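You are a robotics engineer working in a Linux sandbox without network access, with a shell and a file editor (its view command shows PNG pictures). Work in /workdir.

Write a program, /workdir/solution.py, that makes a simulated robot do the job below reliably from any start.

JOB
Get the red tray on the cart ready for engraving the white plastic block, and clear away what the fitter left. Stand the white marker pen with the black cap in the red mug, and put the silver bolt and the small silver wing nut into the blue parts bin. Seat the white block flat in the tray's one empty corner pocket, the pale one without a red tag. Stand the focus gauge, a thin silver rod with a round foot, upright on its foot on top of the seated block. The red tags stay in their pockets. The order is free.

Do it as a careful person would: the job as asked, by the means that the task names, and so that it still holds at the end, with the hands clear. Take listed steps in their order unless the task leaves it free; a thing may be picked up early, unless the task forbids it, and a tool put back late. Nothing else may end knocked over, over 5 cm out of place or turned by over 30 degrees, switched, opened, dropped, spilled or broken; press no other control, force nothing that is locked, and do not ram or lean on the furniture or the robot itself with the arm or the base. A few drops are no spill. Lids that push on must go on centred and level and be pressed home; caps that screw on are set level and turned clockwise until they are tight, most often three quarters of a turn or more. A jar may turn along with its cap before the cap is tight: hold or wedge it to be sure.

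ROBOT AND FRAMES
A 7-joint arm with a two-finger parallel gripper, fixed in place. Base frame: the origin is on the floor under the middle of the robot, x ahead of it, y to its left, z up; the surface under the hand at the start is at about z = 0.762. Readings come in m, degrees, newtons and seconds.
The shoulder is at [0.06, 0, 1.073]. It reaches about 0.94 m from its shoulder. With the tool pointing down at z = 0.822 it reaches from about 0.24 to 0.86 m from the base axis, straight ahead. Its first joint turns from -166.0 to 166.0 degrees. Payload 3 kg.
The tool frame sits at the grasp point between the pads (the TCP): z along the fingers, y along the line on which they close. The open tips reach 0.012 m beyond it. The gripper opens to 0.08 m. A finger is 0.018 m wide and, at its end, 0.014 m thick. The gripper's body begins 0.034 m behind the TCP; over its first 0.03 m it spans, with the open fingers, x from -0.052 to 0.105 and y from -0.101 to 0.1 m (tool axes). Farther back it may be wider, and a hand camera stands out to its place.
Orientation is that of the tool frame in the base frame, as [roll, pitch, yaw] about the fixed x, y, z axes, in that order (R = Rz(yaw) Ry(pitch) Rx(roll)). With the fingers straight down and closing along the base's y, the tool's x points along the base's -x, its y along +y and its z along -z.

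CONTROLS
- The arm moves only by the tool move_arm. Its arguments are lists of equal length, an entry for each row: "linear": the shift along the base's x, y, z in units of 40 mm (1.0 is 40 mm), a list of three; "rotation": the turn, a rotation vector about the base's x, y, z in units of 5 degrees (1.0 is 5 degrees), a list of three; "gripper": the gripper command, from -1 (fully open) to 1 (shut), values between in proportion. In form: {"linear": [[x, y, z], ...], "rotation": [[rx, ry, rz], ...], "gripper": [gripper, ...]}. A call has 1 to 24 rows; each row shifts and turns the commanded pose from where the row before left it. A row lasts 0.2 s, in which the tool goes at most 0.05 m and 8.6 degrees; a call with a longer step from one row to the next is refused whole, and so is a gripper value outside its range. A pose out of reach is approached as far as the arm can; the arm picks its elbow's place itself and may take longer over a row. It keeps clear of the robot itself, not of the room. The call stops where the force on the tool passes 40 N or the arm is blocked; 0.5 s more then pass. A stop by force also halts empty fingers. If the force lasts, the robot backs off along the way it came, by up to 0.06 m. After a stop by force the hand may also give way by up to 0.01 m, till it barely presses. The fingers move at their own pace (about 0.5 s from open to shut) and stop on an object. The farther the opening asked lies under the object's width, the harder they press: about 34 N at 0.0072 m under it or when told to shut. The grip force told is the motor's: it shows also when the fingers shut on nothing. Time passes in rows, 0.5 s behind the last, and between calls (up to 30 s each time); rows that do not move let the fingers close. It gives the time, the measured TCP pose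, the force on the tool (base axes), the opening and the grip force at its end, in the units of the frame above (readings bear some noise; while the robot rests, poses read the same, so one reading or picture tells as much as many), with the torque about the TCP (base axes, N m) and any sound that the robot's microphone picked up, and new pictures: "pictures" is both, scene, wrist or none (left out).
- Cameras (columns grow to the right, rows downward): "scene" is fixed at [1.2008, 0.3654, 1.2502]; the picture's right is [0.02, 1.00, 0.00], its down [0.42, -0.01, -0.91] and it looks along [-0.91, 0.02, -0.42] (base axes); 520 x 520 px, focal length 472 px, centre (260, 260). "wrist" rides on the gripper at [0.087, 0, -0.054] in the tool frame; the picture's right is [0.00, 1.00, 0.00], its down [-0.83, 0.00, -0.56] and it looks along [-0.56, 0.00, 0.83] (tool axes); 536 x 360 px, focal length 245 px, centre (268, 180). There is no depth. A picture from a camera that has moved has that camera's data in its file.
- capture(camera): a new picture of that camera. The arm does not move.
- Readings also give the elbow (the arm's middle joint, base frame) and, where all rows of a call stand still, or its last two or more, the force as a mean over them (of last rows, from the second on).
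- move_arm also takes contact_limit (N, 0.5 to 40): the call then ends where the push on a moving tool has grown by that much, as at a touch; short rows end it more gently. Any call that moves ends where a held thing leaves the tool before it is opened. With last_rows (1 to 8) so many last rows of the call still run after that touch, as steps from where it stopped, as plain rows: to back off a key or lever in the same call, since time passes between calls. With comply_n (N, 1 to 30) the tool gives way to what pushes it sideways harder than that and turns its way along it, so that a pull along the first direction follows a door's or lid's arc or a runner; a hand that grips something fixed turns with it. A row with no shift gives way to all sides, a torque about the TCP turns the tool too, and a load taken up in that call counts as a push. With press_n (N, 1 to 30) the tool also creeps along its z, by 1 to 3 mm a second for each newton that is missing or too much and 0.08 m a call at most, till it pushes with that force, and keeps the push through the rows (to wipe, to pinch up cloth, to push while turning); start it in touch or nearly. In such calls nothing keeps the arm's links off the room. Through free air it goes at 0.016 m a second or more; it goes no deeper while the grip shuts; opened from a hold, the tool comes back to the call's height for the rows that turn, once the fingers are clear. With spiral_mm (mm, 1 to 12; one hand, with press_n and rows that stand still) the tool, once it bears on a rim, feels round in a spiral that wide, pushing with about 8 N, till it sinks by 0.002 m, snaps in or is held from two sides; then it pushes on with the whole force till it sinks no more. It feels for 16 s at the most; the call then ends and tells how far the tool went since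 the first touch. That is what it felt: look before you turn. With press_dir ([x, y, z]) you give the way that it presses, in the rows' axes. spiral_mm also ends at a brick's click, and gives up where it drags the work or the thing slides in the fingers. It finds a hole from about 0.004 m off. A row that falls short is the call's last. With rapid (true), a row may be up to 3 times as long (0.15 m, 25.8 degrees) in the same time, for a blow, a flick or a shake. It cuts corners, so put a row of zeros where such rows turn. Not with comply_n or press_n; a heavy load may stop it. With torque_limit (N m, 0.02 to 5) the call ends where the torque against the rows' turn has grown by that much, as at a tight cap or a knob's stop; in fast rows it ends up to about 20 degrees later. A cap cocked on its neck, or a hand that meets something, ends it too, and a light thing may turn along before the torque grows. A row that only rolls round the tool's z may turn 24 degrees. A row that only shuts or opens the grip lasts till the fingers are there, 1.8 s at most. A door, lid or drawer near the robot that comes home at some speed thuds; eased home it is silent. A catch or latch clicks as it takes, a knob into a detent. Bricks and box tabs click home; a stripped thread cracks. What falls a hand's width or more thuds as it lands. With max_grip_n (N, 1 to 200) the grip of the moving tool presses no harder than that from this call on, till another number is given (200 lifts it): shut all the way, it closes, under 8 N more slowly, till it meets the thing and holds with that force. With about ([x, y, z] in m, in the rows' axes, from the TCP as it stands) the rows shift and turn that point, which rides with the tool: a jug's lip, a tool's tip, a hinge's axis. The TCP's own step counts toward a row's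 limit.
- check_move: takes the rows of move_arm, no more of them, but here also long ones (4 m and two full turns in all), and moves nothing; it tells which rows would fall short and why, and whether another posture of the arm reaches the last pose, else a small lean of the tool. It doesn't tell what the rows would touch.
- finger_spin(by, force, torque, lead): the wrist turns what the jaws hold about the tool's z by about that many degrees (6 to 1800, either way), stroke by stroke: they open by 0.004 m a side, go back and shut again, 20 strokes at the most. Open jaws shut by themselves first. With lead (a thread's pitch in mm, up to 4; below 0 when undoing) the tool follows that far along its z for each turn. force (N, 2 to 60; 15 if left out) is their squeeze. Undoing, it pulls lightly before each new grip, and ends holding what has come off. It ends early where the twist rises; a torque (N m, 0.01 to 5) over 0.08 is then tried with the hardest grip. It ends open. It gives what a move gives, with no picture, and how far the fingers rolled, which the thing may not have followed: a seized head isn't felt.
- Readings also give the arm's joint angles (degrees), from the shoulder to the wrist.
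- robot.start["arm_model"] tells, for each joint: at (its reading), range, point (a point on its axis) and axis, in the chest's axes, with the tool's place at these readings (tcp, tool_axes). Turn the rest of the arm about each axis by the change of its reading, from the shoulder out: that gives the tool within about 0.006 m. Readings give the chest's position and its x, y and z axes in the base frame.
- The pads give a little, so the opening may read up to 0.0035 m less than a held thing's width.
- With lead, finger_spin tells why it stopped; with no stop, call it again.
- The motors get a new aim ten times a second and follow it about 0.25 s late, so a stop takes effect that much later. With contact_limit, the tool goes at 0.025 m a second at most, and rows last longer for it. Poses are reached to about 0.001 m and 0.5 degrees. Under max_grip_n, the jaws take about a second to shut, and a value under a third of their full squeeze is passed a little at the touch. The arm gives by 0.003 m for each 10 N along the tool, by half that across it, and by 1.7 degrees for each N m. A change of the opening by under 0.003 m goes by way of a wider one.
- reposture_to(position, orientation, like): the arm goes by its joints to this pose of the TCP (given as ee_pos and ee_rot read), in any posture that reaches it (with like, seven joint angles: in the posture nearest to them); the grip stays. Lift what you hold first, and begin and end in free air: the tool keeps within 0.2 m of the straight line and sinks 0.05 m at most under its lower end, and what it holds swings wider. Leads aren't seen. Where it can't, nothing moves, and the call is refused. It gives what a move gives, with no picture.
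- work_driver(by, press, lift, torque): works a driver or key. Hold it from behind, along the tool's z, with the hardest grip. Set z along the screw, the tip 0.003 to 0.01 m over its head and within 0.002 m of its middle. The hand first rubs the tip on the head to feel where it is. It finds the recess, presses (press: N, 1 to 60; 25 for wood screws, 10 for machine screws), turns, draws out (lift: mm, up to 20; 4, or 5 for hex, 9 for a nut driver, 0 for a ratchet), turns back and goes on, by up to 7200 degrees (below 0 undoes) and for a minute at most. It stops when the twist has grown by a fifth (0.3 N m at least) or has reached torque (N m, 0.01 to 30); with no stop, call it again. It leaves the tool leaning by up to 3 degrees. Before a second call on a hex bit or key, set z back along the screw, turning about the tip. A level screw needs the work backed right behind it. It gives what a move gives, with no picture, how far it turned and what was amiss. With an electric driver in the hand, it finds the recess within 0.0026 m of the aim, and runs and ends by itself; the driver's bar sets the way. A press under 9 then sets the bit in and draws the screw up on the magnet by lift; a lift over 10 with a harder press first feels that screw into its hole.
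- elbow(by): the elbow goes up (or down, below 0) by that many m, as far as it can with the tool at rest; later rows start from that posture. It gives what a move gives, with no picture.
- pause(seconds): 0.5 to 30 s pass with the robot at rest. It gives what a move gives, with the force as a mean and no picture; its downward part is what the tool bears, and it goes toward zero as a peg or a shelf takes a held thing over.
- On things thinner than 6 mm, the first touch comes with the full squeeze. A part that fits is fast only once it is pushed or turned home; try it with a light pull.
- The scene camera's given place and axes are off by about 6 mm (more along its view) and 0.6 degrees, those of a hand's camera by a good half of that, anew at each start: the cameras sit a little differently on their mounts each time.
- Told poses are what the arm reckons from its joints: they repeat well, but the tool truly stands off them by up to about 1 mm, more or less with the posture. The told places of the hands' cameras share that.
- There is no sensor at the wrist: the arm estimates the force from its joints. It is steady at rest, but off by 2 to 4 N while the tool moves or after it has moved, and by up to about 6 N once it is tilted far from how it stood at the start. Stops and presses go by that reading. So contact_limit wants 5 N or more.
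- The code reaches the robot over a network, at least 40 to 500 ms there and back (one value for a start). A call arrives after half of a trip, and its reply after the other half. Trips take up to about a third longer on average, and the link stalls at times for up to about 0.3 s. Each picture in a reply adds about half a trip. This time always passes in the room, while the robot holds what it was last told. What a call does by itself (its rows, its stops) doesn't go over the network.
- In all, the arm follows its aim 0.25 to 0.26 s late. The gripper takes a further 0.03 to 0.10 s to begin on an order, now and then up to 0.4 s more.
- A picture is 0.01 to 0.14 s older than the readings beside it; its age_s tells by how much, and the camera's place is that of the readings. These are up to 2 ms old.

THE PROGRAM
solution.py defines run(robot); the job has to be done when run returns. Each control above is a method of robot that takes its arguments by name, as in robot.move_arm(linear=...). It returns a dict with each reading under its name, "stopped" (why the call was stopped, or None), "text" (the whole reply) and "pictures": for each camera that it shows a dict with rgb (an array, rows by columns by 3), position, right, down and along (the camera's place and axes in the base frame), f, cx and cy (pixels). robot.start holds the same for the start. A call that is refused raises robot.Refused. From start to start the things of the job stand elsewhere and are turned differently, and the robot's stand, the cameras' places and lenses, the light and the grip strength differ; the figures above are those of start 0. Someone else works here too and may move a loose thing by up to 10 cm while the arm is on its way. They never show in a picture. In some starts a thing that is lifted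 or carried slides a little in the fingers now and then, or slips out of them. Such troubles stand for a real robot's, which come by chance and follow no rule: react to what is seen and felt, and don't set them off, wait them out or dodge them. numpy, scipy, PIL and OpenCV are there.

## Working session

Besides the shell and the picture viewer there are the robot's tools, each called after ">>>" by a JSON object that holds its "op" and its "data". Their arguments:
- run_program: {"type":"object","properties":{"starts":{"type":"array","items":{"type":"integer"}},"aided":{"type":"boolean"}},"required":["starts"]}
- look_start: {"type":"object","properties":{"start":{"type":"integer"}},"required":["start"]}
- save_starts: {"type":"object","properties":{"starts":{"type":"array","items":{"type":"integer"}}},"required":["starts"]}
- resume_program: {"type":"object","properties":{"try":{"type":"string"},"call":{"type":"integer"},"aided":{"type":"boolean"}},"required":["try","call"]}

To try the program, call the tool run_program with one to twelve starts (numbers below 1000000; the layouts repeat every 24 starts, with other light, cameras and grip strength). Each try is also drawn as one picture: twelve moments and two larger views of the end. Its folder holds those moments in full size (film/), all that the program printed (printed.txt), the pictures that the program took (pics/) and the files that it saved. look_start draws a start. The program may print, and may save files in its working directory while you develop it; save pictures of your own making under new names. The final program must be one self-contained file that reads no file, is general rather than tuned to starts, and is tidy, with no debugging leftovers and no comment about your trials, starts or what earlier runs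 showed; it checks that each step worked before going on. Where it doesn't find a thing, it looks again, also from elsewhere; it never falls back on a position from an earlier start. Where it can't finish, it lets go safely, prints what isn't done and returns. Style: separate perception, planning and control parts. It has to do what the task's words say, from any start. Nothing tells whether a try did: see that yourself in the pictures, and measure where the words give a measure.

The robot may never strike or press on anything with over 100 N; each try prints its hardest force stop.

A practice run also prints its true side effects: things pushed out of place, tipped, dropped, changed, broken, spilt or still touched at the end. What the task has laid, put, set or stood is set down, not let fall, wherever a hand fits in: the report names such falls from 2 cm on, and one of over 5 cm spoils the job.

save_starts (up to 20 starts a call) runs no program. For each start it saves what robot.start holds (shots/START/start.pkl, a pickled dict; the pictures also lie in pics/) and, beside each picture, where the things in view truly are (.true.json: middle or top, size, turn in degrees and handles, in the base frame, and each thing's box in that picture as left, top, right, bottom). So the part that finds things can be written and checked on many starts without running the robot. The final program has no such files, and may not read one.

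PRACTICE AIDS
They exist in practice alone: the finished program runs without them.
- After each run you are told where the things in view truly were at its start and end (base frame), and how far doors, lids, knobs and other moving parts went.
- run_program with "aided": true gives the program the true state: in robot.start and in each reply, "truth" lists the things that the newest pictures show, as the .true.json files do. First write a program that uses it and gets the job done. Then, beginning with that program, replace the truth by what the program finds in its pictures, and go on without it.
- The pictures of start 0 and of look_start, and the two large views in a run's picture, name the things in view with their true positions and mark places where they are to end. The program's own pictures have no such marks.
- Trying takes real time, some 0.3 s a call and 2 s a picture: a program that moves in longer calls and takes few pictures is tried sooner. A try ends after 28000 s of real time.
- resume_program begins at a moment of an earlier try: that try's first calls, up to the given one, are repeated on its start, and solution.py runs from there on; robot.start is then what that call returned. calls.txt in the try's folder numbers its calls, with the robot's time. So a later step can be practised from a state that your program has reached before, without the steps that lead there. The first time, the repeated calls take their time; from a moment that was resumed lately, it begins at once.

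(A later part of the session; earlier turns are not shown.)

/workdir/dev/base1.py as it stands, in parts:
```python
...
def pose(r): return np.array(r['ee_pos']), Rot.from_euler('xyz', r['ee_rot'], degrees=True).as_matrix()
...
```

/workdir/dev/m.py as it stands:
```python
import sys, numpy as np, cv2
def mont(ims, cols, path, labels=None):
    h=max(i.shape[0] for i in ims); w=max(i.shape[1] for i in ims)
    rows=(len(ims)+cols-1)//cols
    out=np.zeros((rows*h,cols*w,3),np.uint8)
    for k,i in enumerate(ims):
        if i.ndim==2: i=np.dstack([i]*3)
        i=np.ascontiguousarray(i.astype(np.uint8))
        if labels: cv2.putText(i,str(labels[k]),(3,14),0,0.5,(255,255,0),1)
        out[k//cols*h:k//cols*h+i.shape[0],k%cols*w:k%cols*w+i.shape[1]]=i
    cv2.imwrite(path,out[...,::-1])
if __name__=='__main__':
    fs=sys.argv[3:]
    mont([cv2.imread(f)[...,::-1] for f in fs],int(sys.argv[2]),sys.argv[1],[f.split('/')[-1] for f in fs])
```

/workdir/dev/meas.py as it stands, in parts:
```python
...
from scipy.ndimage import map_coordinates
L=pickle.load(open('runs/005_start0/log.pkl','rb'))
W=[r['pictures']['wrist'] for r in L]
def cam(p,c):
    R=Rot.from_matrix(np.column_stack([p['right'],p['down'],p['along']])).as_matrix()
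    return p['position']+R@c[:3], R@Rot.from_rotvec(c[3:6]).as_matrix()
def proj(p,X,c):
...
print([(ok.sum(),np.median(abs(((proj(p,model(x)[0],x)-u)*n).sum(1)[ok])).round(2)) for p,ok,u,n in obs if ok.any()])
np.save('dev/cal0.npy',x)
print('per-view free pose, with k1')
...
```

View /workdir/dev/a.png

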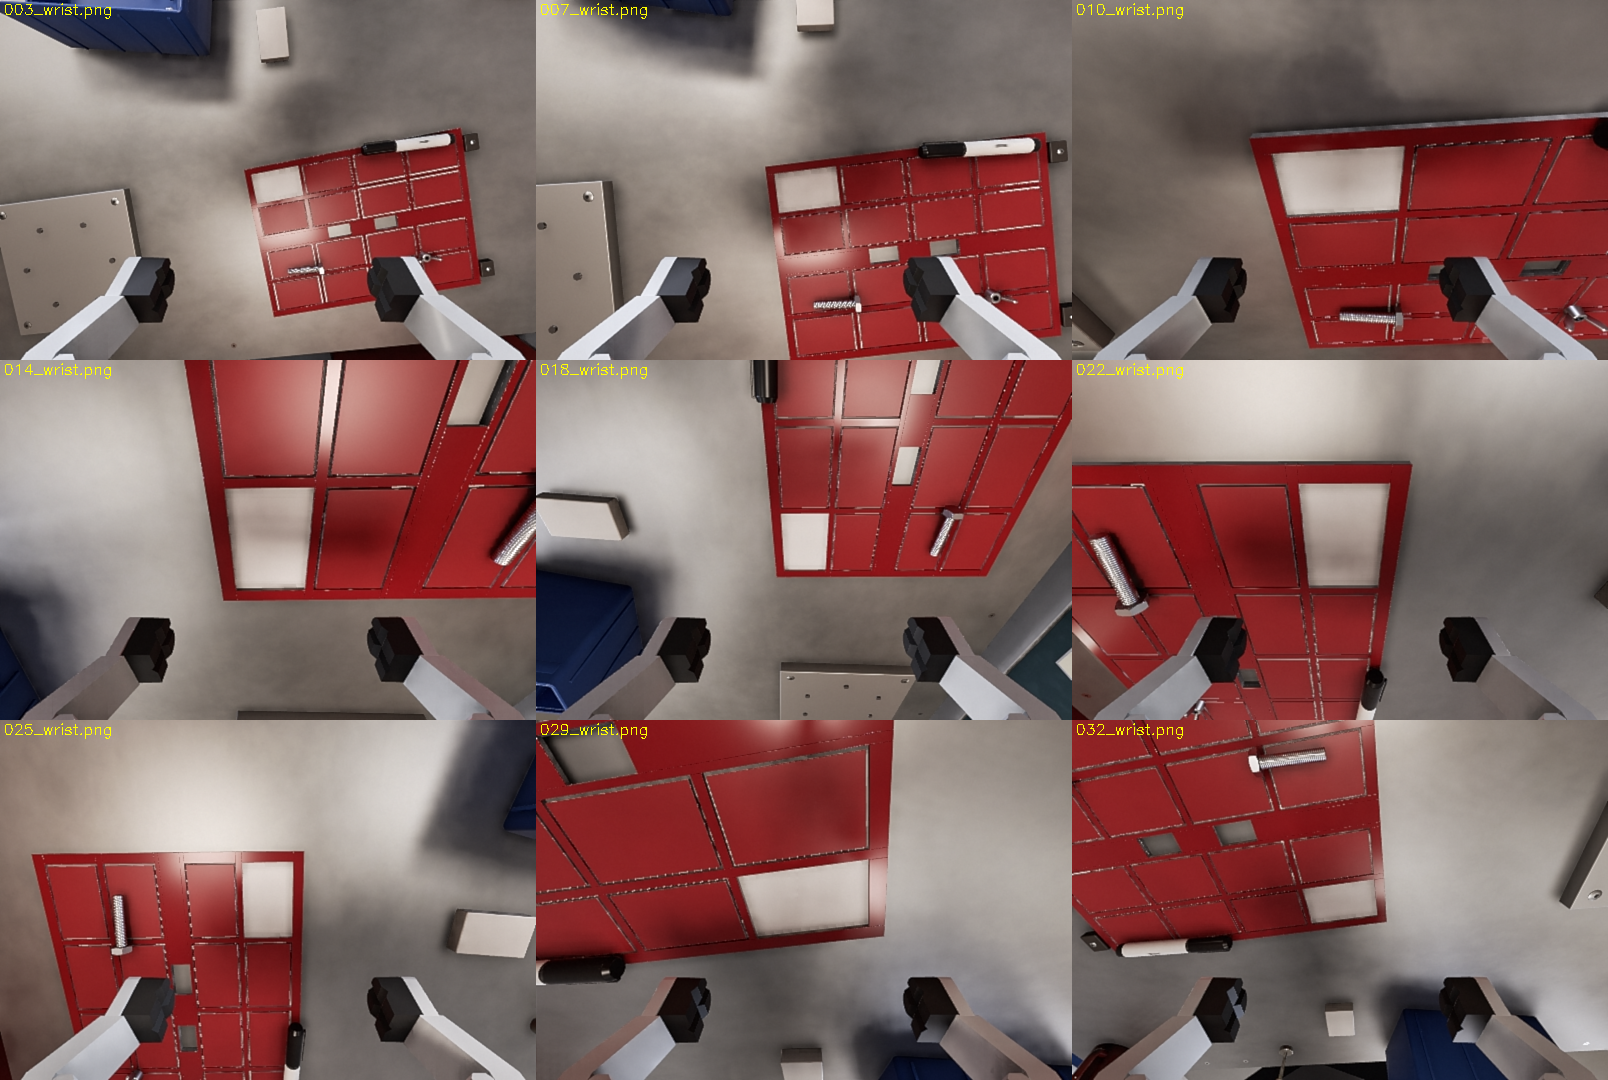

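```bash
cd /workdir; cat > dev/t.py <<'E'
import cv2, numpy as np, sys, pickle
sys.path.insert(0,'dev')
from m import mont
from scipy.spatial.transform import Rotation as Rot
L=pickle.load(open('runs/005_start0/log.pkl','rb')); W=[r['pictures']['wrist'] for r in L]
c=np.load('dev/cal0.npy')
def proj(p,X):
    R=Rot.from_matrix(np.column_stack([p['right'],p['down'],p['along']])).as_matrix()
    t,R=p['position']+R@c[:3], R@Rot.from_rotvec(c[3:6]).as_matrix()
    d=(np.array(X)-t)@R
    return d[...,:2]/d[...,2:]*p['f']+[p['cx']-.5,p['cy']-.5]
def plane(i,o,yaw,ua,va,off,ur,vr,res,step,gam=0.6):
    p=W[i]; R=Rot.from_euler('z',yaw,degrees=True).as_matrix()
    a,b=np.meshgrid(np.arange(*ur,res),np.arange(vr[1],vr[0],-res))
    X=np.zeros(a.shape+(3,)); X[...,ua]=a; X[...,va]=b; X[...,3-ua-va]=off
    uv=proj(p,X/1000@R.T+o).astype(np.float32)
    im=cv2.remap(p['rgb'],uv[...,0],uv[...,1],cv2.INTER_CUBIC); im=(255*(im/255.)**gam).astype(np.uint8)
    ov=im.copy()
    for v in range(-200,200,step):
        x=int(round((v-ur[0])/res)); y=int(round((vr[1]-v)/res))
        cv2.line(ov,(x,0),(x,999),(0,255,0),1); cv2.line(ov,(0,y),(999,y),(0,255,0),1)
    im=(0.6*im+0.4*ov).astype(np.uint8)
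    for v in range(-200,200,step):
        x=int(round((v-ur[0])/res)); y=int(round((vr[1]-v)/res))
        cv2.putText(im,str(v),(x+1,im.shape[0]-3),0,0.33,(255,255,0)); cv2.putText(im,str(v),(0,y-2),0,0.33,(255,255,0))
    return im
if __name__=='__main__':
    o=[.446,.1,.762]
    mont([plane(19,o,33.4,1,0,125,(-130,130),(-90,90),.5,20),plane(19,o,33.4,1,0,4,(-130,130),(-90,90),.5,20),plane(19,o,33.4,1,0,65,(-130,130),(-90,90),.5,20),
      plane(20,o,33.4,1,2,-72,(-130,130),(-20,160),.5,20),plane(20,o,33.4,1,2,71,(-130,130),(-20,160),.5,20),plane(21,o,33.4,0,2,-108,(-130,130),(-20,160),.5,20)],3,'dev/a.png')
E
cp dev/t.py dev/planes.py; python3 dev/t.py
```

```text
(no output)
```

View /workdir/dev/a.png

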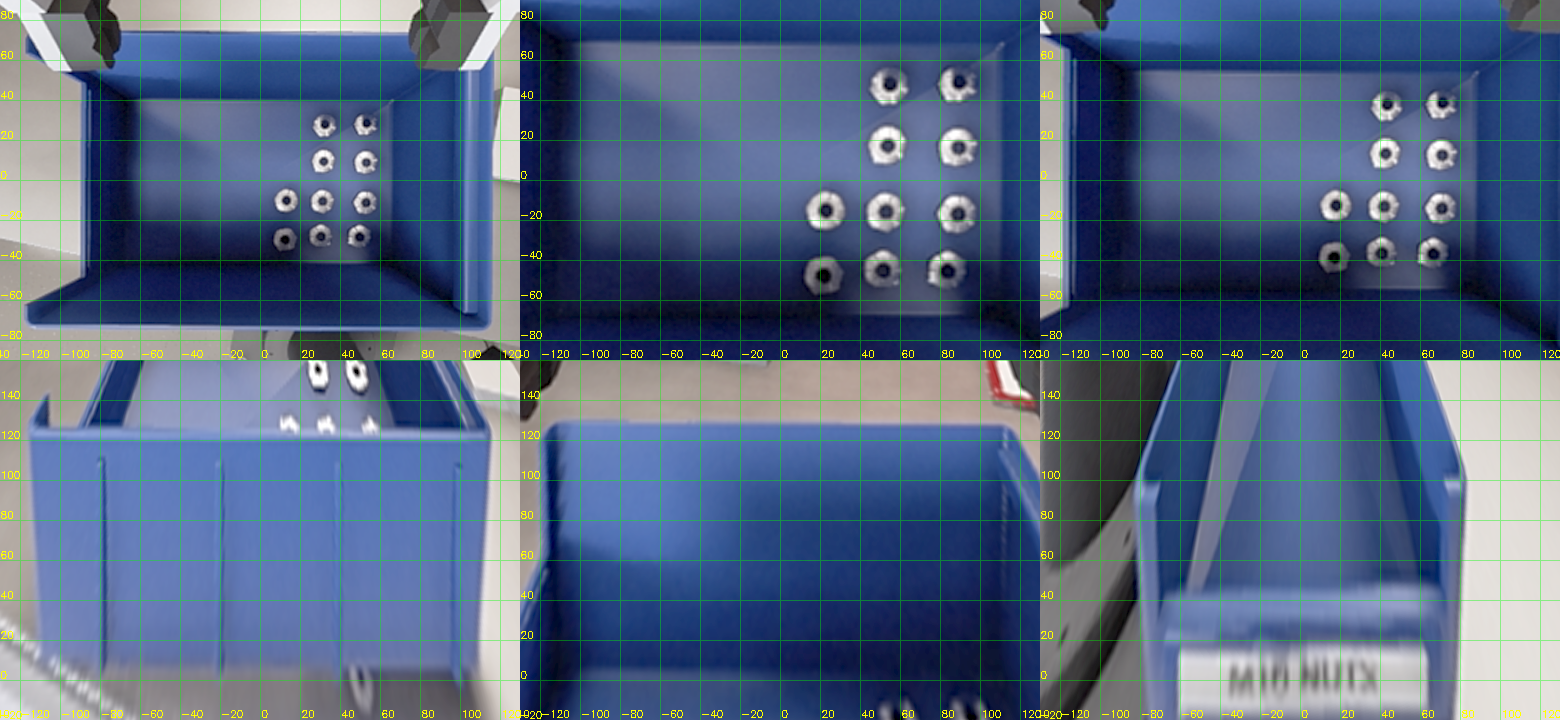

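```bash
cd /workdir; cat > dev/t.py <<'E'
import sys; sys.path.insert(0,'dev')
from planes import *
n=[.4865,.705,.769]; b=[.6215,.566,.769]; g=[.2135,.308,.762]
mont([plane(9,n,-45,0,2,0,(-26,26),(-10,30),.1,5),plane(9,n,-45,0,1,9,(-26,26),(-20,20),.1,5),plane(5,b,-45,0,1,7,(-39,39),(-30,30),.15,5),
 plane(16,g,-21,0,2,0,(-52,52),(-3,77),.2,5),plane(17,g,-21,1,2,0,(-52,52),(-3,77),.2,5),plane(11,[.3675,.562,.769],-45,0,1,9,(-78,78),(-60,60),.3,10),
 plane(13,[.016,.56,.762],24,0,1,97,(-65,65),(-50,50),.25,10),plane(14,[.016,.56,.762],24,0,2,0,(-78,78),(-10,110),.3,10),plane(16,g,-21,0,1,72,(-26,26),(-20,20),.1,5)],3,'dev/a.png')
E
python3 dev/t.py
```

```text
(no output)
```

View /workdir/dev/a.png

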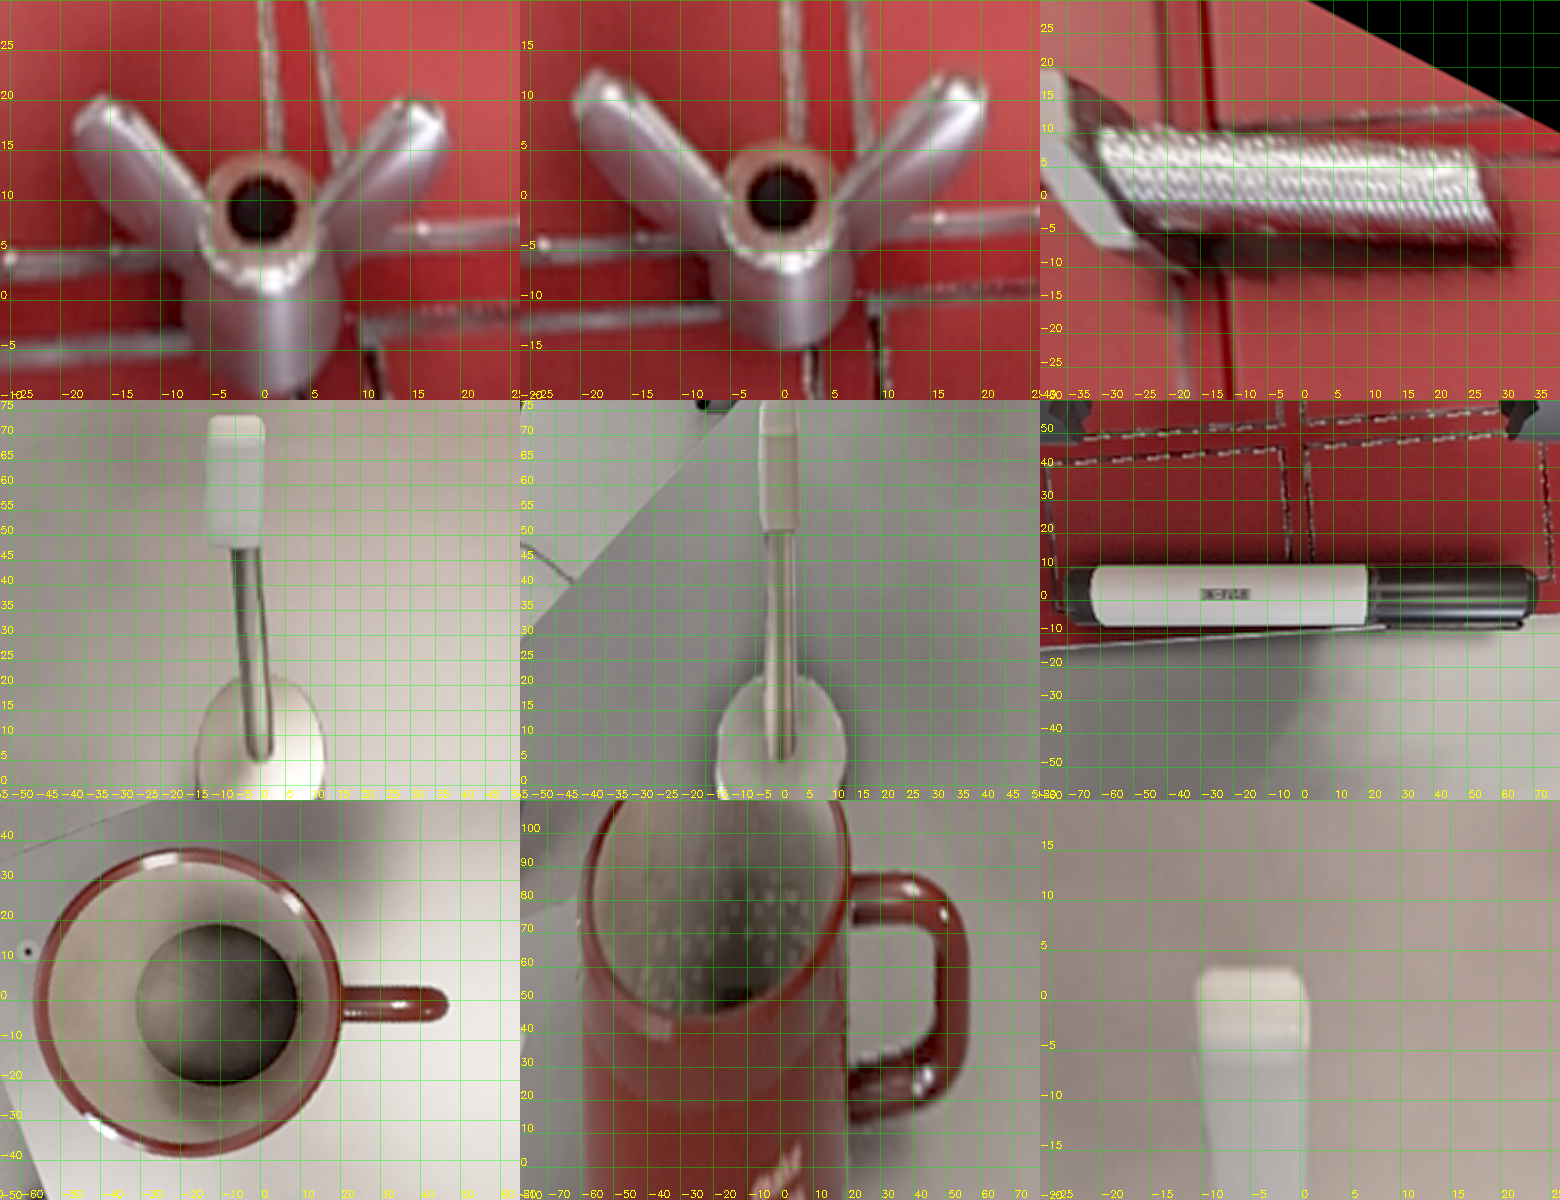

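```bash
mkdir -p /workdir/dev/src; cd /workdir/dev/src; cat > 0_head.py <<'E'
"""Clears the red tray, seats the white block in it and stands the focus gauge on the block.

The parts, in order: geometry, perception, planning, control, and the job that joins them.
Lengths are in metres and angles in degrees. Poses are in the base frame unless said otherwise.
"""
from dataclasses import dataclass
from itertools import product

import cv2
import numpy as np
from scipy.optimize import least_squares
from scipy.spatial.transform import Rotation

# ======================================================================================
# Geometry
# ======================================================================================

X, Y, Z = np.eye(3)

CART_Z = 0.762
TRAY_SIZE = (0.345, 0.2575, 0.007)
POCKET_SIZE = (0.0775, 0.0495, 0.003)
POCKET_COLUMNS = (-0.124, -0.0413, 0.0413, 0.124)
POCKET_ROWS = (-0.094, -0.0387, 0.0387, 0.094)
BLOCK_SIZE = (0.072, 0.044, 0.015)
BIN_SIZE = (0.148, 0.233, 0.125)
BIN_FRONT_HEIGHT, BIN_FLOOR = 0.064, 0.004
MUG_RADIUS, MUG_BORE, MUG_HEIGHT, MUG_FLOOR = 0.038, 0.034, 0.097, 0.009
PEN_LENGTH, PEN_RADIUS = 0.135, 0.009
FOOT_RADIUS, FOOT_HEIGHT = 0.013, 0.005
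TAB_CENTRE, TAB_SIZE = (-0.0055, 0.0, 0.061), (0.0115, 0.007, 0.022)


def turn(axis, degrees):
    """The rotation matrix for a turn about an axis; several angles give several matrices."""
    return Rotation.from_rotvec(np.multiply.outer(degrees, axis), degrees=True).as_matrix()


def wrap(degrees):
    return (degrees + 180.0) % 360.0 - 180.0


def heading(vector):
    return np.degrees(np.arctan2(vector[1], vector[0]))


def unit(vectors):
    return vectors / np.maximum(np.linalg.norm(vectors, axis=-1, keepdims=True), 1e-12)


class Pose:
    """A rigid placement that takes a point x to R x + p."""

    def __init__(self, p=(0.0, 0.0, 0.0), R=np.eye(3)):
        self.p = np.array(p, float)
        self.R = np.array(R, float)

    def __matmul__(self, other):
        return Pose(self.apply(other.p), self.R @ other.R)

    def apply(self, points):
        return np.asarray(points) @ self.R.T + self.p

    def local(self, points):
        return (np.asarray(points) - self.p) @ self.R

    def inverse(self):
        return Pose(-self.p @ self.R, self.R.T)

    def raised(self, height):
        return Pose(self.p + height * Z, self.R)

    def distance(self, other):
        return float(np.linalg.norm(self.p - other.p))

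    def angle(self, other):
        return float(np.degrees(Rotation.from_matrix(self.R.T @ other.R).magnitude()))


def hand_turn(yaw, pitch=0.0, roll=0.0):
    """Fingers down and the camera facing the heading yaw; pitch raises the camera's side."""
    return turn(Z, yaw) @ turn(X, roll) @ np.diag([-1.0, 1.0, -1.0]) @ turn(Y, pitch)


class Box:
    def __init__(self, centre, size, R=np.eye(3)):
        self.pose, self.half = Pose(centre, R), np.array(size) / 2

    def distance(self, points):
        beyond = np.abs(self.pose.local(points)) - self.half
        return np.linalg.norm(np.maximum(beyond, 0), axis=-1) + np.minimum(beyond.max(-1), 0)

    def surface(self, step):
        ticks = [np.linspace(-h, h, int(np.ceil(2 * h / step)) + 1) for h in self.half]
        grid = np.array(list(product(*ticks)))
        return self.pose.apply(grid[np.isclose(np.abs(grid), self.half).any(1)])


class Tube:
    """A cylinder about the z axis, solid unless it has a bore."""

    def __init__(self, radius, low, high, bore=None):
        self.radius, self.low, self.high, self.bore = radius, low, high, bore

    def distance(self, points):
        r = np.hypot(points[..., 0], points[..., 1])
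        side = r - self.radius if self.bore is None else np.maximum(r - self.radius, self.bore - r)
        end = np.maximum(points[..., 2] - self.high, self.low - points[..., 2])
        return np.hypot(np.maximum(side, 0), np.maximum(end, 0)) + np.minimum(np.maximum(side, end), 0)

    def surface(self, step):
        angles = np.linspace(0, 2 * np.pi, int(np.ceil(2 * np.pi * self.radius / step)), endpoint=False)
        heights = np.linspace(self.low, self.high, int(np.ceil((self.high - self.low) / step)) + 1)
        return np.array([(self.radius * np.cos(a), self.radius * np.sin(a), z) for a in angles for z in heights])


# Each thing's frame has its origin under its middle, on whatever it rests on.
SOLIDS = {
    "bin": [Box((side * 0.0725, 0, 0.0625), (0.005, BIN_SIZE[1], BIN_SIZE[2])) for side in (-1, 1)] + [
        Box((0, 0.113, 0.0625), (BIN_SIZE[0], 0.007, BIN_SIZE[2])),
        Box((0, 0.108, 0.115), (BIN_SIZE[0], 0.017, 0.020)),
        Box((0, -0.114, BIN_FRONT_HEIGHT / 2), (BIN_SIZE[0], 0.010, BIN_FRONT_HEIGHT)),
        Box((0, 0, 0.006), (0.14, 0.22, 0.012))],
    "mug": [Tube(MUG_RADIUS, 0, MUG_HEIGHT, MUG_BORE), Box((0.057, 0, 0.052), (0.040, 0.012, 0.074))],
    "block": [Box((0, 0, BLOCK_SIZE[2] / 2), BLOCK_SIZE)],
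    "gauge": [Tube(FOOT_RADIUS, 0, FOOT_HEIGHT), Box((-0.004, 0, 0.036), (0.015, 0.007, 0.072))],
    "pen": [Box((0, 0, PEN_RADIUS), (PEN_LENGTH, 2 * PEN_RADIUS, 2 * PEN_RADIUS))],
    "bolt": [Box((0, 0, 0.007), (0.058, 0.010, 0.010)), Box((-0.0255, 0, 0.0085), (0.007, 0.019, 0.017))],
    "nut": [Tube(0.007, 0, 0.009), Box((0, 0, 0.013), (0.038, 0.004, 0.012))],
}

# The hand without its fingers, in the tool frame: palm, side box, camera with stalk, and wrist.
HAND_SOLIDS = [
    Box((0, 0, -0.047), (0.050, 0.203, 0.026)),
    Box((0, 0, -0.084), (0.064, 0.204, 0.048)),
    Box((0, 0.008, -0.120), (0.072, 0.190, 0.024)),
    Box((0, -0.045, -0.135), (0.072, 0.090, 0.040)),
    Box((-0.041, 0, -0.067), (0.022, 0.032, 0.046)),
    Box((0.097, 0, -0.070), (0.026, 0.026, 0.026), turn(Y, -34)),
    Box((0.058, 0, -0.086), (0.066, 0.012, 0.012), turn(Y, -22)),
    Tube(0.045, -0.25, -0.10),
]
FINGER_TIP, FINGER_WIDTH = 0.012, 0.018
MAX_OPENING = 0.08


def finger_solids(opening):
    """Both fingers at an opening, in the tool frame."""
    return [Box((0, side * (opening / 2 + y), z), size) for side in (-1, 1) for y, z, size in (
        (0.0075, 0.0, (FINGER_WIDTH, 0.015, 2 * FINGER_TIP)),
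        (0.0160, -0.024, (0.022, 0.020, 0.024)))]


def surface(solids, step):
    return np.vstack([solid.surface(step) for solid in solids])

E
cat > ../t.py <<'E'
exec(open('dev/src/0_head.py').read())
H=surface(HAND_SOLIDS,0.005); print(len(H))
F=surface(finger_solids(0.05),0.005)
def clear(P):
    pts=P.apply(np.vstack([H,F]))
    pts=pts[pts[:,2]<0.15]
    return min(s.distance(pts).min() for s in SOLIDS['bin'])
res=[]
for yaw in (0,):
  for pitch,roll,x,y in product((10,15,20,25,30),(0,-6,-10,-14,-18),(-.05,-.044,-.038,-.032),(-.055,-.04,-.025)):
    for z in np.arange(0.024,0.07,0.002):
        c=clear(Pose((x,y,z),hand_turn(yaw,pitch,roll)))
        if c>0.005: res.append((round(z,3),pitch,roll,x,y,round(c,4))); break
for y in(-.055,-.04,-.025):
  for x in(-.044,-.038,-.032):
    print(sorted(r for r in res if r[4]==y and r[3]==x)[:4])
E
cd /workdir; python3 dev/t.py | sed 's/np.float64//g'
```

```text
8809
[((0.04), 15, -10, -0.044, -0.055, (0.0051)), ((0.04), 20, -10, -0.044, -0.055, (0.0051)), ((0.042), 15, -14, -0.044, -0.055, (0.0053)), ((0.042), 20, -14, -0.044, -0.055, (0.0063))]
[((0.04), 20, -10, -0.038, -0.055, (0.0051)), ((0.042), 15, -10, -0.038, -0.055, (0.0053)), ((0.042), 20, -14, -0.038, -0.055, (0.0063)), ((0.042), 25, -14, -0.038, -0.055, (0.006))]
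[((0.04), 20, -10, -0.032, -0.055, (0.0051)), ((0.042), 15, -10, -0.032, -0.055, (0.0053)), ((0.042), 20, -14, -0.032, -0.055, (0.0063)), ((0.044), 10, -10, -0.032, -0.055, (0.0052))]
[((0.04), 15, -10, -0.044, -0.04, (0.0051)), ((0.04), 15, -6, -0.044, -0.04, (0.0063)), ((0.04), 20, -10, -0.044, -0.04, (0.0069)), ((0.04), 20, -6, -0.044, -0.04, (0.0068))]
[((0.04), 15, -6, -0.038, -0.04, (0.0055)), ((0.04), 20, -10, -0.038, -0.04, (0.0069)), ((0.04), 20, -6, -0.038, -0.04, (0.0068)), ((0.04), 25, -10, -0.038, -0.04, (0.0066))]
[((0.04), 20, -10, -0.032, -0.04, (0.0066)), ((0.04), 20, -6, -0.032, -0.04, (0.0068)), ((0.042), 10, 0, -0.032, -0.04, (0.0055)), ((0.042), 15, -10, -0.032, -0.04, (0.0056))]
[((0.038), 20, -6, -0.044, -0.025, (0.0063)), ((0.04), 15, -6, -0.044, -0.025, (0.0063)), ((0.04), 25, -6, -0.044, -0.025, (0.0052)), ((0.042), 15, -10, -0.044, -0.025, (0.0052))]
[((0.038), 20, -6, -0.038, -0.025, (0.0062)), ((0.04), 15, -6, -0.038, -0.025, (0.0055)), ((0.04), 25, -6, -0.038, -0.025, (0.0052)), ((0.042), 10, -6, -0.038, -0.025, (0.0058))]
[((0.038), 20, -6, -0.032, -0.025, (0.0059)), ((0.04), 25, -6, -0.032, -0.025, (0.0052)), ((0.042), 10, 0, -0.032, -0.025, (0.0055)), ((0.042), 15, -10, -0.032, -0.025, (0.0052))]
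```

```bash
cd /workdir/dev/src; cat > 2_plan.py <<'E'
# ======================================================================================
# Planning
# ======================================================================================

class Trouble(Exception):
    """A step could not be planned or did not work."""


class Kinematics:
    """The arm's joints, from the model that the robot tells at the start."""

    STRETCHED_ELBOW = 26.0

    def __init__(self, start):
        model = start["arm_model"]
        chest = Pose(start["chest position"], np.transpose(start["chest axes"]))
        self.at = np.radians(model["at"])
        self.limits = np.radians(model["range"])
        self.limits[3, 0] = np.radians(self.STRETCHED_ELBOW)
        self.points = chest.apply(model["point"])
        self.axes = unit(np.array(model["axis"]) @ chest.R.T)
        self.tool = chest @ Pose(model["tcp"], np.transpose(model["tool_axes"]))
        self.shoulder = self.points[1]

    def azimuth(self, point):
        return heading(point - self.shoulder)

    def radius(self, point):
        return float(np.hypot(*(point - self.shoulder)[:2]))

    def point_at(self, azimuth, radius, z):
        return np.append(self.shoulder[:2] + radius * turn(Z, azimuth)[:2, 0], z)

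    def forward(self, q):
        """For rows of joint angles (radians): tool places and turns, joint points and axes."""
        R, p = np.tile(np.eye(3), (len(q), 1, 1)), np.zeros((len(q), 3))
        points, axes = [], []
        for point, axis, angle in zip(self.points, self.axes, (q - self.at).T):
            points.append(R @ point + p)
            axes.append(R @ axis)
            R = R @ turn(axis, np.degrees(angle))
            p = points[-1] - R @ point
        return R @ self.tool.p + p, R @ self.tool.R, np.stack(points, 1), np.stack(axes, 1)

    def solve(self, poses):
        """Elbow-up joint angles for tool poses, and the degrees left to the nearest joint limit.

        The slack is negative where the pose is out of reach.
        """
        goal_p, goal_R = np.array([pose.p for pose in poses]), np.array([pose.R for pose in poses])
        azimuths = np.array([self.azimuth(pose.p) for pose in poses])
        twists = np.array([split_turn(pose.R)[1] for pose in poses])
        q = np.radians(np.tile([0.0, 25.0, 0.0, 105.0, 0.0, 50.0, 0.0], (len(poses), 1)))
        q[:, 0] = np.radians(azimuths)
        q[:, 6] = np.radians(wrap(azimuths - twists + 45) - 45)
        for _ in range(40):
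            p, R, points, axes = self.forward(q)
            twist = Rotation.from_matrix(goal_R @ R.transpose(0, 2, 1)).as_rotvec()
            error = np.hstack([goal_p - p, 0.3 * twist])
            J = np.concatenate([np.cross(axes, p[:, None] - points), 0.3 * axes], 2).transpose(0, 2, 1)
            drift = -0.3 * q * [0, 0, 1, 0, 0.2, 0, 0]
            wanted = error[..., None] - J @ drift[..., None]
            damped = J @ J.transpose(0, 2, 1) + 2e-5 * np.eye(6)
            step = drift + (J.transpose(0, 2, 1) @ np.linalg.solve(damped, wanted))[..., 0]
            step /= np.maximum(np.abs(step).max(1, keepdims=True) / 0.3, 1)
            q = np.clip(q + step, *self.limits.T)
        slack = np.degrees(np.minimum(q - self.limits[:, 0], self.limits[:, 1] - q).min(1))
        return q, np.where(np.linalg.norm(error, axis=1) < 0.002, slack, -1.0)

    def wrist_balls(self, q):
        """Centres and radii of balls that cover the wrist and the forearm."""
        _, _, points, axes = (part[0] for part in self.forward(q[None]))
        wrist, across, back = points[5], axes[5], -axes[4]
        places = [(0, 0, 0.052), (0.04, 0, 0.052), (0.08, 0, 0.050), (0.075, 0.06, 0.045),
                  (0.06, 0.12, 0.050), (0.02, 0.19, 0.060), (0, 0.26, 0.060)]
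        return np.array([wrist + a * across + b * back for a, b, _ in places]), np.array(places)[:, 2]


def split_turn(R):
    """A tool's turn as a tilt away from straight down (rotation vector) and a heading."""
    axis = np.cross(-Z, R[:, 2])
    tilt = unit(axis) * np.arctan2(np.linalg.norm(axis), -R[2, 2])
    return tilt, heading(-Rotation.from_rotvec(-tilt).apply(R[:, 0]))


@dataclass
class Option:
    """A tool pose to choose from, the fingers' opening there, and how unwelcome it is."""
    tool: Pose
    opening: float
    cost: float = 0.0
    width: float = 0.0


@dataclass
class Load:
    """The thing in the hand, its pose in the tool frame, and the opening that holds it."""
    name: str
    in_tool: Pose
    width: float


def grasp_options(name, thing, floor):
    """Ways to take a thing that rests on a floor of the given height."""
    options = []

    def add(point, yaw, pitch, width, gap, cost, tip_clearance=0.002):
        tool = Pose(thing.apply(point), hand_turn(heading(thing.R[:, 0]) + yaw, pitch))
        tilt = np.radians(abs(pitch))
        tool.p[2] = max(tool.p[2], floor + tip_clearance + FINGER_TIP * np.cos(tilt) + FINGER_WIDTH / 2 * np.sin(tilt))
        options.append(Option(tool, min(width + 2 * gap, MAX_OPENING), cost + abs(pitch) / 30, width))

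    pitches = (0, 10, -10, 18, -18, 25, -25, 33, 40)
    for yaw in (0, 180):
        if name == "block":
            for pitch, shift in product(pitches[:7], (0, 0.012, -0.012)):
                add((shift, 0, 0), yaw, pitch, BLOCK_SIZE[1], 0.010, 60 * abs(shift), 0.0055)
            for pitch in pitches[:7]:
                add((0, 0, 0), yaw + 90, pitch, BLOCK_SIZE[0], 0.010, 3.0, 0.0055)
        elif name == "gauge":
            for pitch in pitches:
                add(TAB_CENTRE, yaw, pitch, TAB_SIZE[1], 0.016, 0.0)
                add(TAB_CENTRE, yaw + 90, pitch, TAB_SIZE[0], 0.014, 1.5)
        elif name == "bolt":
            for pitch in pitches:
                add((-0.004, 0, 0), yaw, pitch, 0.010, 0.013, 0.0)
                add((0, 0, 0), yaw + 90, pitch, 0.058, 0.010, 1.5)
        elif name == "nut":
            for pitch in pitches:
                add((0, 0, 0), yaw, pitch, 0.013, 0.012, 0.0, 0.0015)
                add((0, 0, 0.015), yaw + 90, pitch, 0.038, 0.010, 0.5)
        elif name == "pen":
            camera_side = -np.cos(np.radians(yaw))
            for pitch, cost in ((32, -1.0), (22, 0.0), (10, 1.0)):
                add((-camera_side * 0.047, 0, 0), yaw, pitch, 2 * PEN_RADIUS, 0.011, cost)
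            for pitch, cost in ((-18, 1.5), (-8, 2.5)):
                add((camera_side * 0.052, 0, 0), yaw, pitch, 2 * PEN_RADIUS, 0.011, cost)
    return options


def bin_options(load, bin_pose):
    """Low releases over the bin's front half.

    The bin is narrower than the hand with its camera. So the hand is pitched until a side wall
    passes under the camera's stalk, and rolled until the palm clears the low front wall.
    """
    along = -0.048 if load.name == "bolt" else -0.028
    opening = min(load.width + 0.014, MAX_OPENING)
    return [Option(bin_pose @ Pose((-side * 0.037, along, height), hand_turn(90 - side * 90, pitch, -side * roll)),
                   opening, 100 * (height - 0.04) + abs(pitch - 20) / 20)
            for side, pitch, roll, height in product((1, -1), (20, 10), (8,), (0.039, 0.042, 0.046, 0.052, 0.06))]


def mug_options(load, mug):
    """The pen's long end down on the mug's floor, its top leaning away from the hand."""
    grip = load.in_tool.inverse()
    end = -np.sign(grip.p[0])
    tip = Pose((end * PEN_LENGTH / 2, 0, PEN_RADIUS), turn(Z, 90 - end * 90))
    options = []
    for lean, azimuth in product((18, 9), range(0, 360, 15)):
        offset = (MUG_HEIGHT - MUG_FLOOR) / 2 * np.tan(np.radians(lean))
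        place = Pose(mug.p, turn(Z, azimuth)) @ Pose(
            (offset, 0, MUG_FLOOR + PEN_RADIUS * np.sin(np.radians(lean))), turn(Y, 90 - lean))
        options.append(Option(place @ tip.inverse() @ grip, load.width + 0.016, (18 - lean) / 9))
    return options


def resting_options(load, place, yaws, gap):
    """The held thing level at a place, turned by any of the yaws."""
    return [Option(place @ Pose(R=turn(Z, yaw)) @ load.in_tool.inverse(), min(load.width + 2 * gap, MAX_OPENING))
            for yaw in yaws]


class Planner:
    """Chooses tool poses and routes that are in reach and clear of the things on the cart."""

    MIN_CLEARANCE, GOOD_CLEARANCE, ROUTE_CLEARANCE = 0.004, 0.020, 0.025
    MIN_SLACK, GOOD_SLACK = 4.0, 20.0

    def __init__(self, kinematics, things):
        self.kinematics, self.things = kinematics, things
        self.hand_points = surface(HAND_SOLIDS, 0.007)

    def gap(self, points, ignore=(), radii=0.0):
        """The least distance from points, or balls, to the known things."""
        gaps = [1.0]
        radii = np.broadcast_to(radii, len(points))
        for name, thing in self.things.items():
            if name in SOLIDS and name not in ignore:
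                near = np.linalg.norm(points - thing.p, axis=1) < 0.22 + radii
                if near.any():
                    local = thing.local(points[near])
                    gaps += [(solid.distance(local) - radii[near]).min() for solid in SOLIDS[name]]
        return min(gaps)

    def clearance(self, option, q, target, floor):
        """The least gap of hand and wrist on the straight way down to an option."""
        hand = option.tool.apply(self.hand_points)
        fingers = option.tool.apply(surface(finger_solids(option.opening), 0.007))
        balls, radii = self.kinematics.wrist_balls(q)
        gaps = [hand[:, 2].min() - floor]
        for height in (0.0, 0.015, 0.035, 0.06, 0.09, 0.12):
            up = height * Z
            gaps += [self.gap(hand + up), self.gap(fingers + up, (target,)), self.gap(balls + up, radii=radii)]
            if min(gaps) < self.MIN_CLEARANCE:
                break
        return min(gaps)

    def ranked(self, options, target, floor, now, hover):
        """Yields the options that can be reached from above, the best first."""
        q, slack = self.kinematics.solve([option.tool.raised(h) for h in (0, hover) for option in options])
        slack = slack.reshape(2, -1).min(0)
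        costs = [option.cost + now.angle(option.tool) / 200 + 2 * max(0, 1 - left / self.GOOD_SLACK)
                 for option, left in zip(options, slack)]
        checked = []
        for i in np.argsort(costs):
            if slack[i] < self.MIN_SLACK:
                continue
            while checked and checked[0][0] <= costs[i]:
                yield options[checked.pop(0)[1]]
            clearance = self.clearance(options[i], q[i], target, floor)
            if clearance >= self.MIN_CLEARANCE:
                checked = sorted(checked + [(costs[i] + 2 * max(0, 1 - clearance / self.GOOD_CLEARANCE), i)])
        yield from (options[i] for _, i in checked)

    def in_reach(self, poses):
        """Those of the poses that the arm reaches with some room in its joints."""
        _, slack = self.kinematics.solve(poses)
        return [pose for pose, left in zip(poses, slack) if left >= self.MIN_SLACK]

    def swing(self, start, goal, last_joint, steps=16):
        """Poses on an arc round the shoulder, turning the way that the last joint allows."""
        kin = self.kinematics
        goal_joint = np.degrees(kin.solve([goal])[0][0, 6])
        ends = []
        for pose, joint in ((start, last_joint), (goal, goal_joint)):
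            azimuth = kin.azimuth(pose.p)
            tilt, twist = split_turn(turn(Z, -azimuth) @ pose.R)
            ends.append([azimuth, kin.radius(pose.p), pose.p[2], wrap(twist + joint) - joint, *tilt])
        return [Pose(kin.point_at(azimuth, radius, z),
                     turn(Z, azimuth) @ Rotation.from_rotvec(tilt).as_matrix() @ hand_turn(twist))
                for azimuth, radius, z, twist, *tilt in np.linspace(*ends, steps + 1)]

    def route(self, start, goal, last_joint, opening, load=None):
        """Up, across and down, no higher than it takes to pass over all things."""
        points = [self.hand_points[::3], surface(finger_solids(opening), 0.01)]
        if load:
            points.append(load.in_tool.apply(surface(SOLIDS[load.name], 0.01)))
        points = np.vstack(points)
        arc = self.swing(start, goal, last_joint)
        floor = CART_Z + TRAY_SIZE[2]
        for height in np.arange(min(start.p[2], goal.p[2]), 1.3, 0.015):
            across = [Pose((*pose.p[:2], max(pose.p[2], height)), pose.R) for pose in arc]
            swept = (pose.apply(points) for pose in across)
            if all(min(self.gap(part), part[:, 2].min() - floor) >= self.ROUTE_CLEARANCE for part in swept):
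                return across + [goal]
        raise Trouble("no clear route")

E
cat > /workdir/dev/plan_test.py <<'E'
import pickle, json, time, sys
exec(open('dev/src/0_head.py').read()); exec(open('dev/src/2_plan.py').read())
NAMES={'marker pen':'pen','red mug':'mug','bolt':'bolt','parts bin':'bin','wing nut':'nut','white plastic block':'block','focus gauge':'gauge','red tray corner pocket':'pocket'}
def truth_things(lst):
    T={}
    for x in lst:
        n=NAMES.get(x['name'])
        if n is None: continue
        if n=='pocket': T[n]=Pose(x['top'],turn(Z,x['yaw'])); continue
        P=Pose((*x['centre'][:2],x['foot_top_z'][0]),turn(Z,x['yaw']))
        if n=='mug': P=P@Pose((-0.0195,0,0))
        T[n]=P
    return T
if __name__=='__main__':
  for s in range(24):
    d=pickle.load(open(f'shots/{s}/start.pkl','rb'))
    T=truth_things(sum((json.load(open(f'shots/{s}/pics/000_{c}.true.json'))['things'] for c in('scene','wrist')),[]))
    K=Kinematics(d); P=Planner(K,T); now=Pose(d['ee_pos'],hand_turn(0)); t0=time.time(); line=f'{s:2d}'
    for n in('pen','bolt','nut','block','gauge'):
        ok=False
        for g in P.ranked(grasp_options(n,T[n],T[n].p[2]),n,T[n].p[2],now,0.08):
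            load=Load(n,g.tool.inverse()@T[n],g.width)
            opts={'pen':lambda:mug_options(load,T['mug']),'block':lambda:resting_options(load,T['pocket'],(0,180),0.006),'gauge':lambda:resting_options(load,T['pocket'].raised(.015),range(0,360,30),0.012)}.get(n,lambda:bin_options(load,T['bin']))()
            keep=T.pop(n)
            p=next(P.ranked(opts,n,0.769,g.tool,0.15),None)
            if p: ok=True; break
            T[n]=keep
        if ok:
            line+=f' | {n} w{g.width*1000:.0f} t{np.degrees(np.linalg.norm(split_turn(g.tool.R)[0])):.0f} q7 {np.degrees(K.solve([g.tool])[0][0,6]):4.0f}> t{np.degrees(np.linalg.norm(split_turn(p.tool.R)[0])):.0f} z{p.tool.p[2]:.3f}'
            if n in('block',): T[n]=p.tool@load.in_tool
        else: line+=f' | {n} NONE'
    print(line,f'{time.time()-t0:.1f}s')
E
cd /workdir; python3 dev/plan_test.py
```

```text
 0 | pen w18 t32 q7   58> t40 z0.885 | bolt w10 t0 q7   91> t21 z0.801 | nut w38 t10 q7   16> t21 z0.801 | block w72 t0 q7   92> t0 z0.783 | gauge w7 t0 q7   85> t0 z0.842 0.7s
 1 | pen w18 t32 q7   61> t40 z0.885 | bolt w10 t0 q7   94> t21 z0.801 | nut w38 t18 q7   23> t21 z0.801 | block w44 t10 q7  -39> t10 z0.785 | gauge w7 t10 q7   85> t10 z0.842 0.7s
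 2 | pen w18 t32 q7   61> t40 z0.885 | bolt w10 t0 q7   94> t21 z0.801 | nut w38 t18 q7   23> t21 z0.801 | block w44 t18 q7   43> t18 z0.786 | gauge w7 t0 q7  -19> t0 z0.842 0.8s
 3 | pen w18 t32 q7   58> t40 z0.885 | bolt w10 t0 q7   91> t21 z0.801 | nut w38 t10 q7   16> t21 z0.801 | block w44 t0 q7   79> t0 z0.783 | gauge w7 t10 q7   -7> t10 z0.842 0.8s
 4 | pen w18 t32 q7   48> t40 z0.885 | bolt w10 t0 q7   87> t21 z0.801 | nut w13 t0 q7  -78> t21 z0.801 | block w44 t0 q7    4> t0 z0.783 | gauge w7 t33 q7   15> t33 z0.842 0.7s
 5 | pen w18 t32 q7  -46> t40 z0.885 | bolt w10 t0 q7   91> t21 z0.801 | nut w38 t10 q7   16> t21 z0.801 | block w44 t10 q7   86> t10 z0.785 | gauge w7 t0 q7    4> t0 z0.842 0.8s
 6 | pen w18 t32 q7   51> t40 z0.885 | bolt w10 t0 q7   84> t21 z0.801 | nut w13 t0 q7   98> t21 z0.801 | block w44 t0 q7   60> t0 z0.783 | gauge w7 t40 q7   -6> t40 z0.842 0.7s
 7 | pen w18 t32 q7   58> t40 z0.885 | bolt w10 t0 q7   91> t21 z0.801 | nut w38 t10 q7   16> t21 z0.801 | block w44 t10 q7   38> t10 z0.785 | gauge w7 t0 q7  105> t0 z0.842 0.8s
 8 | pen w18 t32 q7   58> t40 z0.885 | bolt w10 t0 q7   91> t21 z0.801 | nut w38 t10 q7   16> t21 z0.801 | block w44 t18 q7    0> t18 z0.786 | gauge w7 t10 q7   -1> t10 z0.842 0.7s
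 9 | pen w18 t32 q7  -49> t40 z0.885 | bolt w10 t18 q7  -88> t21 z0.801 | nut w38 t10 q7    5> t21 z0.801 | block w72 t25 q7  -51> t25 z0.786 | gauge w7 t10 q7   18> t10 z0.842 0.8s
10 | pen w18 t32 q7   54> t40 z0.885 | bolt w10 t0 q7   87> t21 z0.801 | nut w13 t10 q7   95> t21 z0.801 | block w44 t10 q7  -45> t10 z0.785 | gauge w7 t10 q7   29> t10 z0.842 0.7s
11 | pen w18 t32 q7   61> t40 z0.885 | bolt w10 t0 q7   94> t21 z0.801 | nut w38 t18 q7   23> t21 z0.801 | block w44 t10 q7   47> t10 z0.785 | gauge NONE 0.8s
12 | pen w18 t32 q7   46> t40 z0.885 | bolt w10 t0 q7   83> t21 z0.801 | nut w13 t0 q7   98> t21 z0.801 | block w44 t0 q7   27> t0 z0.783 | gauge w7 t25 q7   28> t25 z0.842 0.7s
13 | pen w18 t32 q7  -42> t40 z0.885 | bolt w10 t0 q7  -92> t21 z0.801 | nut w13 t0 q7  -78> t21 z0.801 | block w44 t10 q7   70> t10 z0.785 | gauge w7 t0 q7  -63> t0 z0.842 0.8s
14 | pen w18 t32 q7   50> t40 z0.885 | bolt w10 t0 q7   91> t21 z0.801 | nut w13 t0 q7  -74> t21 z0.801 | block w44 t25 q7   -2> t25 z0.786 | gauge w7 t0 q7   50> t0 z0.842 0.8s
15 | pen w18 t32 q7   58> t40 z0.885 | bolt w10 t0 q7   91> t21 z0.801 | nut w38 t10 q7   16> t21 z0.801 | block w44 t0 q7   46> t0 z0.783 | gauge w7 t0 q7   13> t0 z0.842 0.8s
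16 | pen w18 t32 q7  -44> t40 z0.885 | bolt w10 t0 q7   91> t21 z0.801 | nut w38 t10 q7   17> t21 z0.801 | block w72 t10 q7   94> t10 z0.785 | gauge w7 t0 q7   24> t0 z0.842 1.0s
17 | pen w18 t32 q7  -45> t40 z0.885 | bolt w10 t0 q7   94> t21 z0.801 | nut w38 t18 q7   23> t21 z0.801 | block w44 t25 q7  -39> t25 z0.786 | gauge w7 t18 q7   20> t18 z0.842 0.9s
18 | pen w18 t32 q7   55> t40 z0.885 | bolt w10 t0 q7   87> t21 z0.801 | nut w38 t10 q7   12> t21 z0.801 | block w44 t18 q7    8> t18 z0.786 | gauge w7 t0 q7  -36> t0 z0.842 0.7s
19 | pen w18 t32 q7   48> t40 z0.885 | bolt w10 t0 q7   87> t21 z0.801 | nut w13 t0 q7  -78> t21 z0.801 | block w44 t25 q7    4> t25 z0.786 | gauge w7 t0 q7   63> t0 z0.842 0.7s
20 | pen w18 t32 q7   48> t40 z0.885 | bolt w10 t0 q7   87> t21 z0.801 | nut w13 t0 q7  -78> t21 z0.801 | block w44 t0 q7   63> t0 z0.783 | gauge w7 t18 q7    2> t18 z0.842 0.8s
21 | pen w18 t32 q7   50> t40 z0.885 | bolt w10 t0 q7   91> t21 z0.801 | nut w13 t0 q7  -74> t21 z0.801 | block w44 t10 q7   -5> t10 z0.785 | gauge w7 t0 q7   90> t0 z0.842 0.8s
22 | pen w18 t32 q7  -46> t40 z0.885 | bolt w10 t0 q7   84> t21 z0.801 | nut w13 t0 q7   98> t21 z0.801 | block w44 t10 q7    9> t10 z0.785 | gauge w7 t0 q7   68> t0 z0.842 0.8s
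23 | pen w18 t32 q7   62> t40 z0.885 | bolt w58 t18 q7    1> t21 z0.814 | nut w38 t25 q7   21> t21 z0.801 | block w44 t0 q7  -64> t0 z0.783 | gauge w7 t0 q7   32> t0 z0.842 0.7s
```

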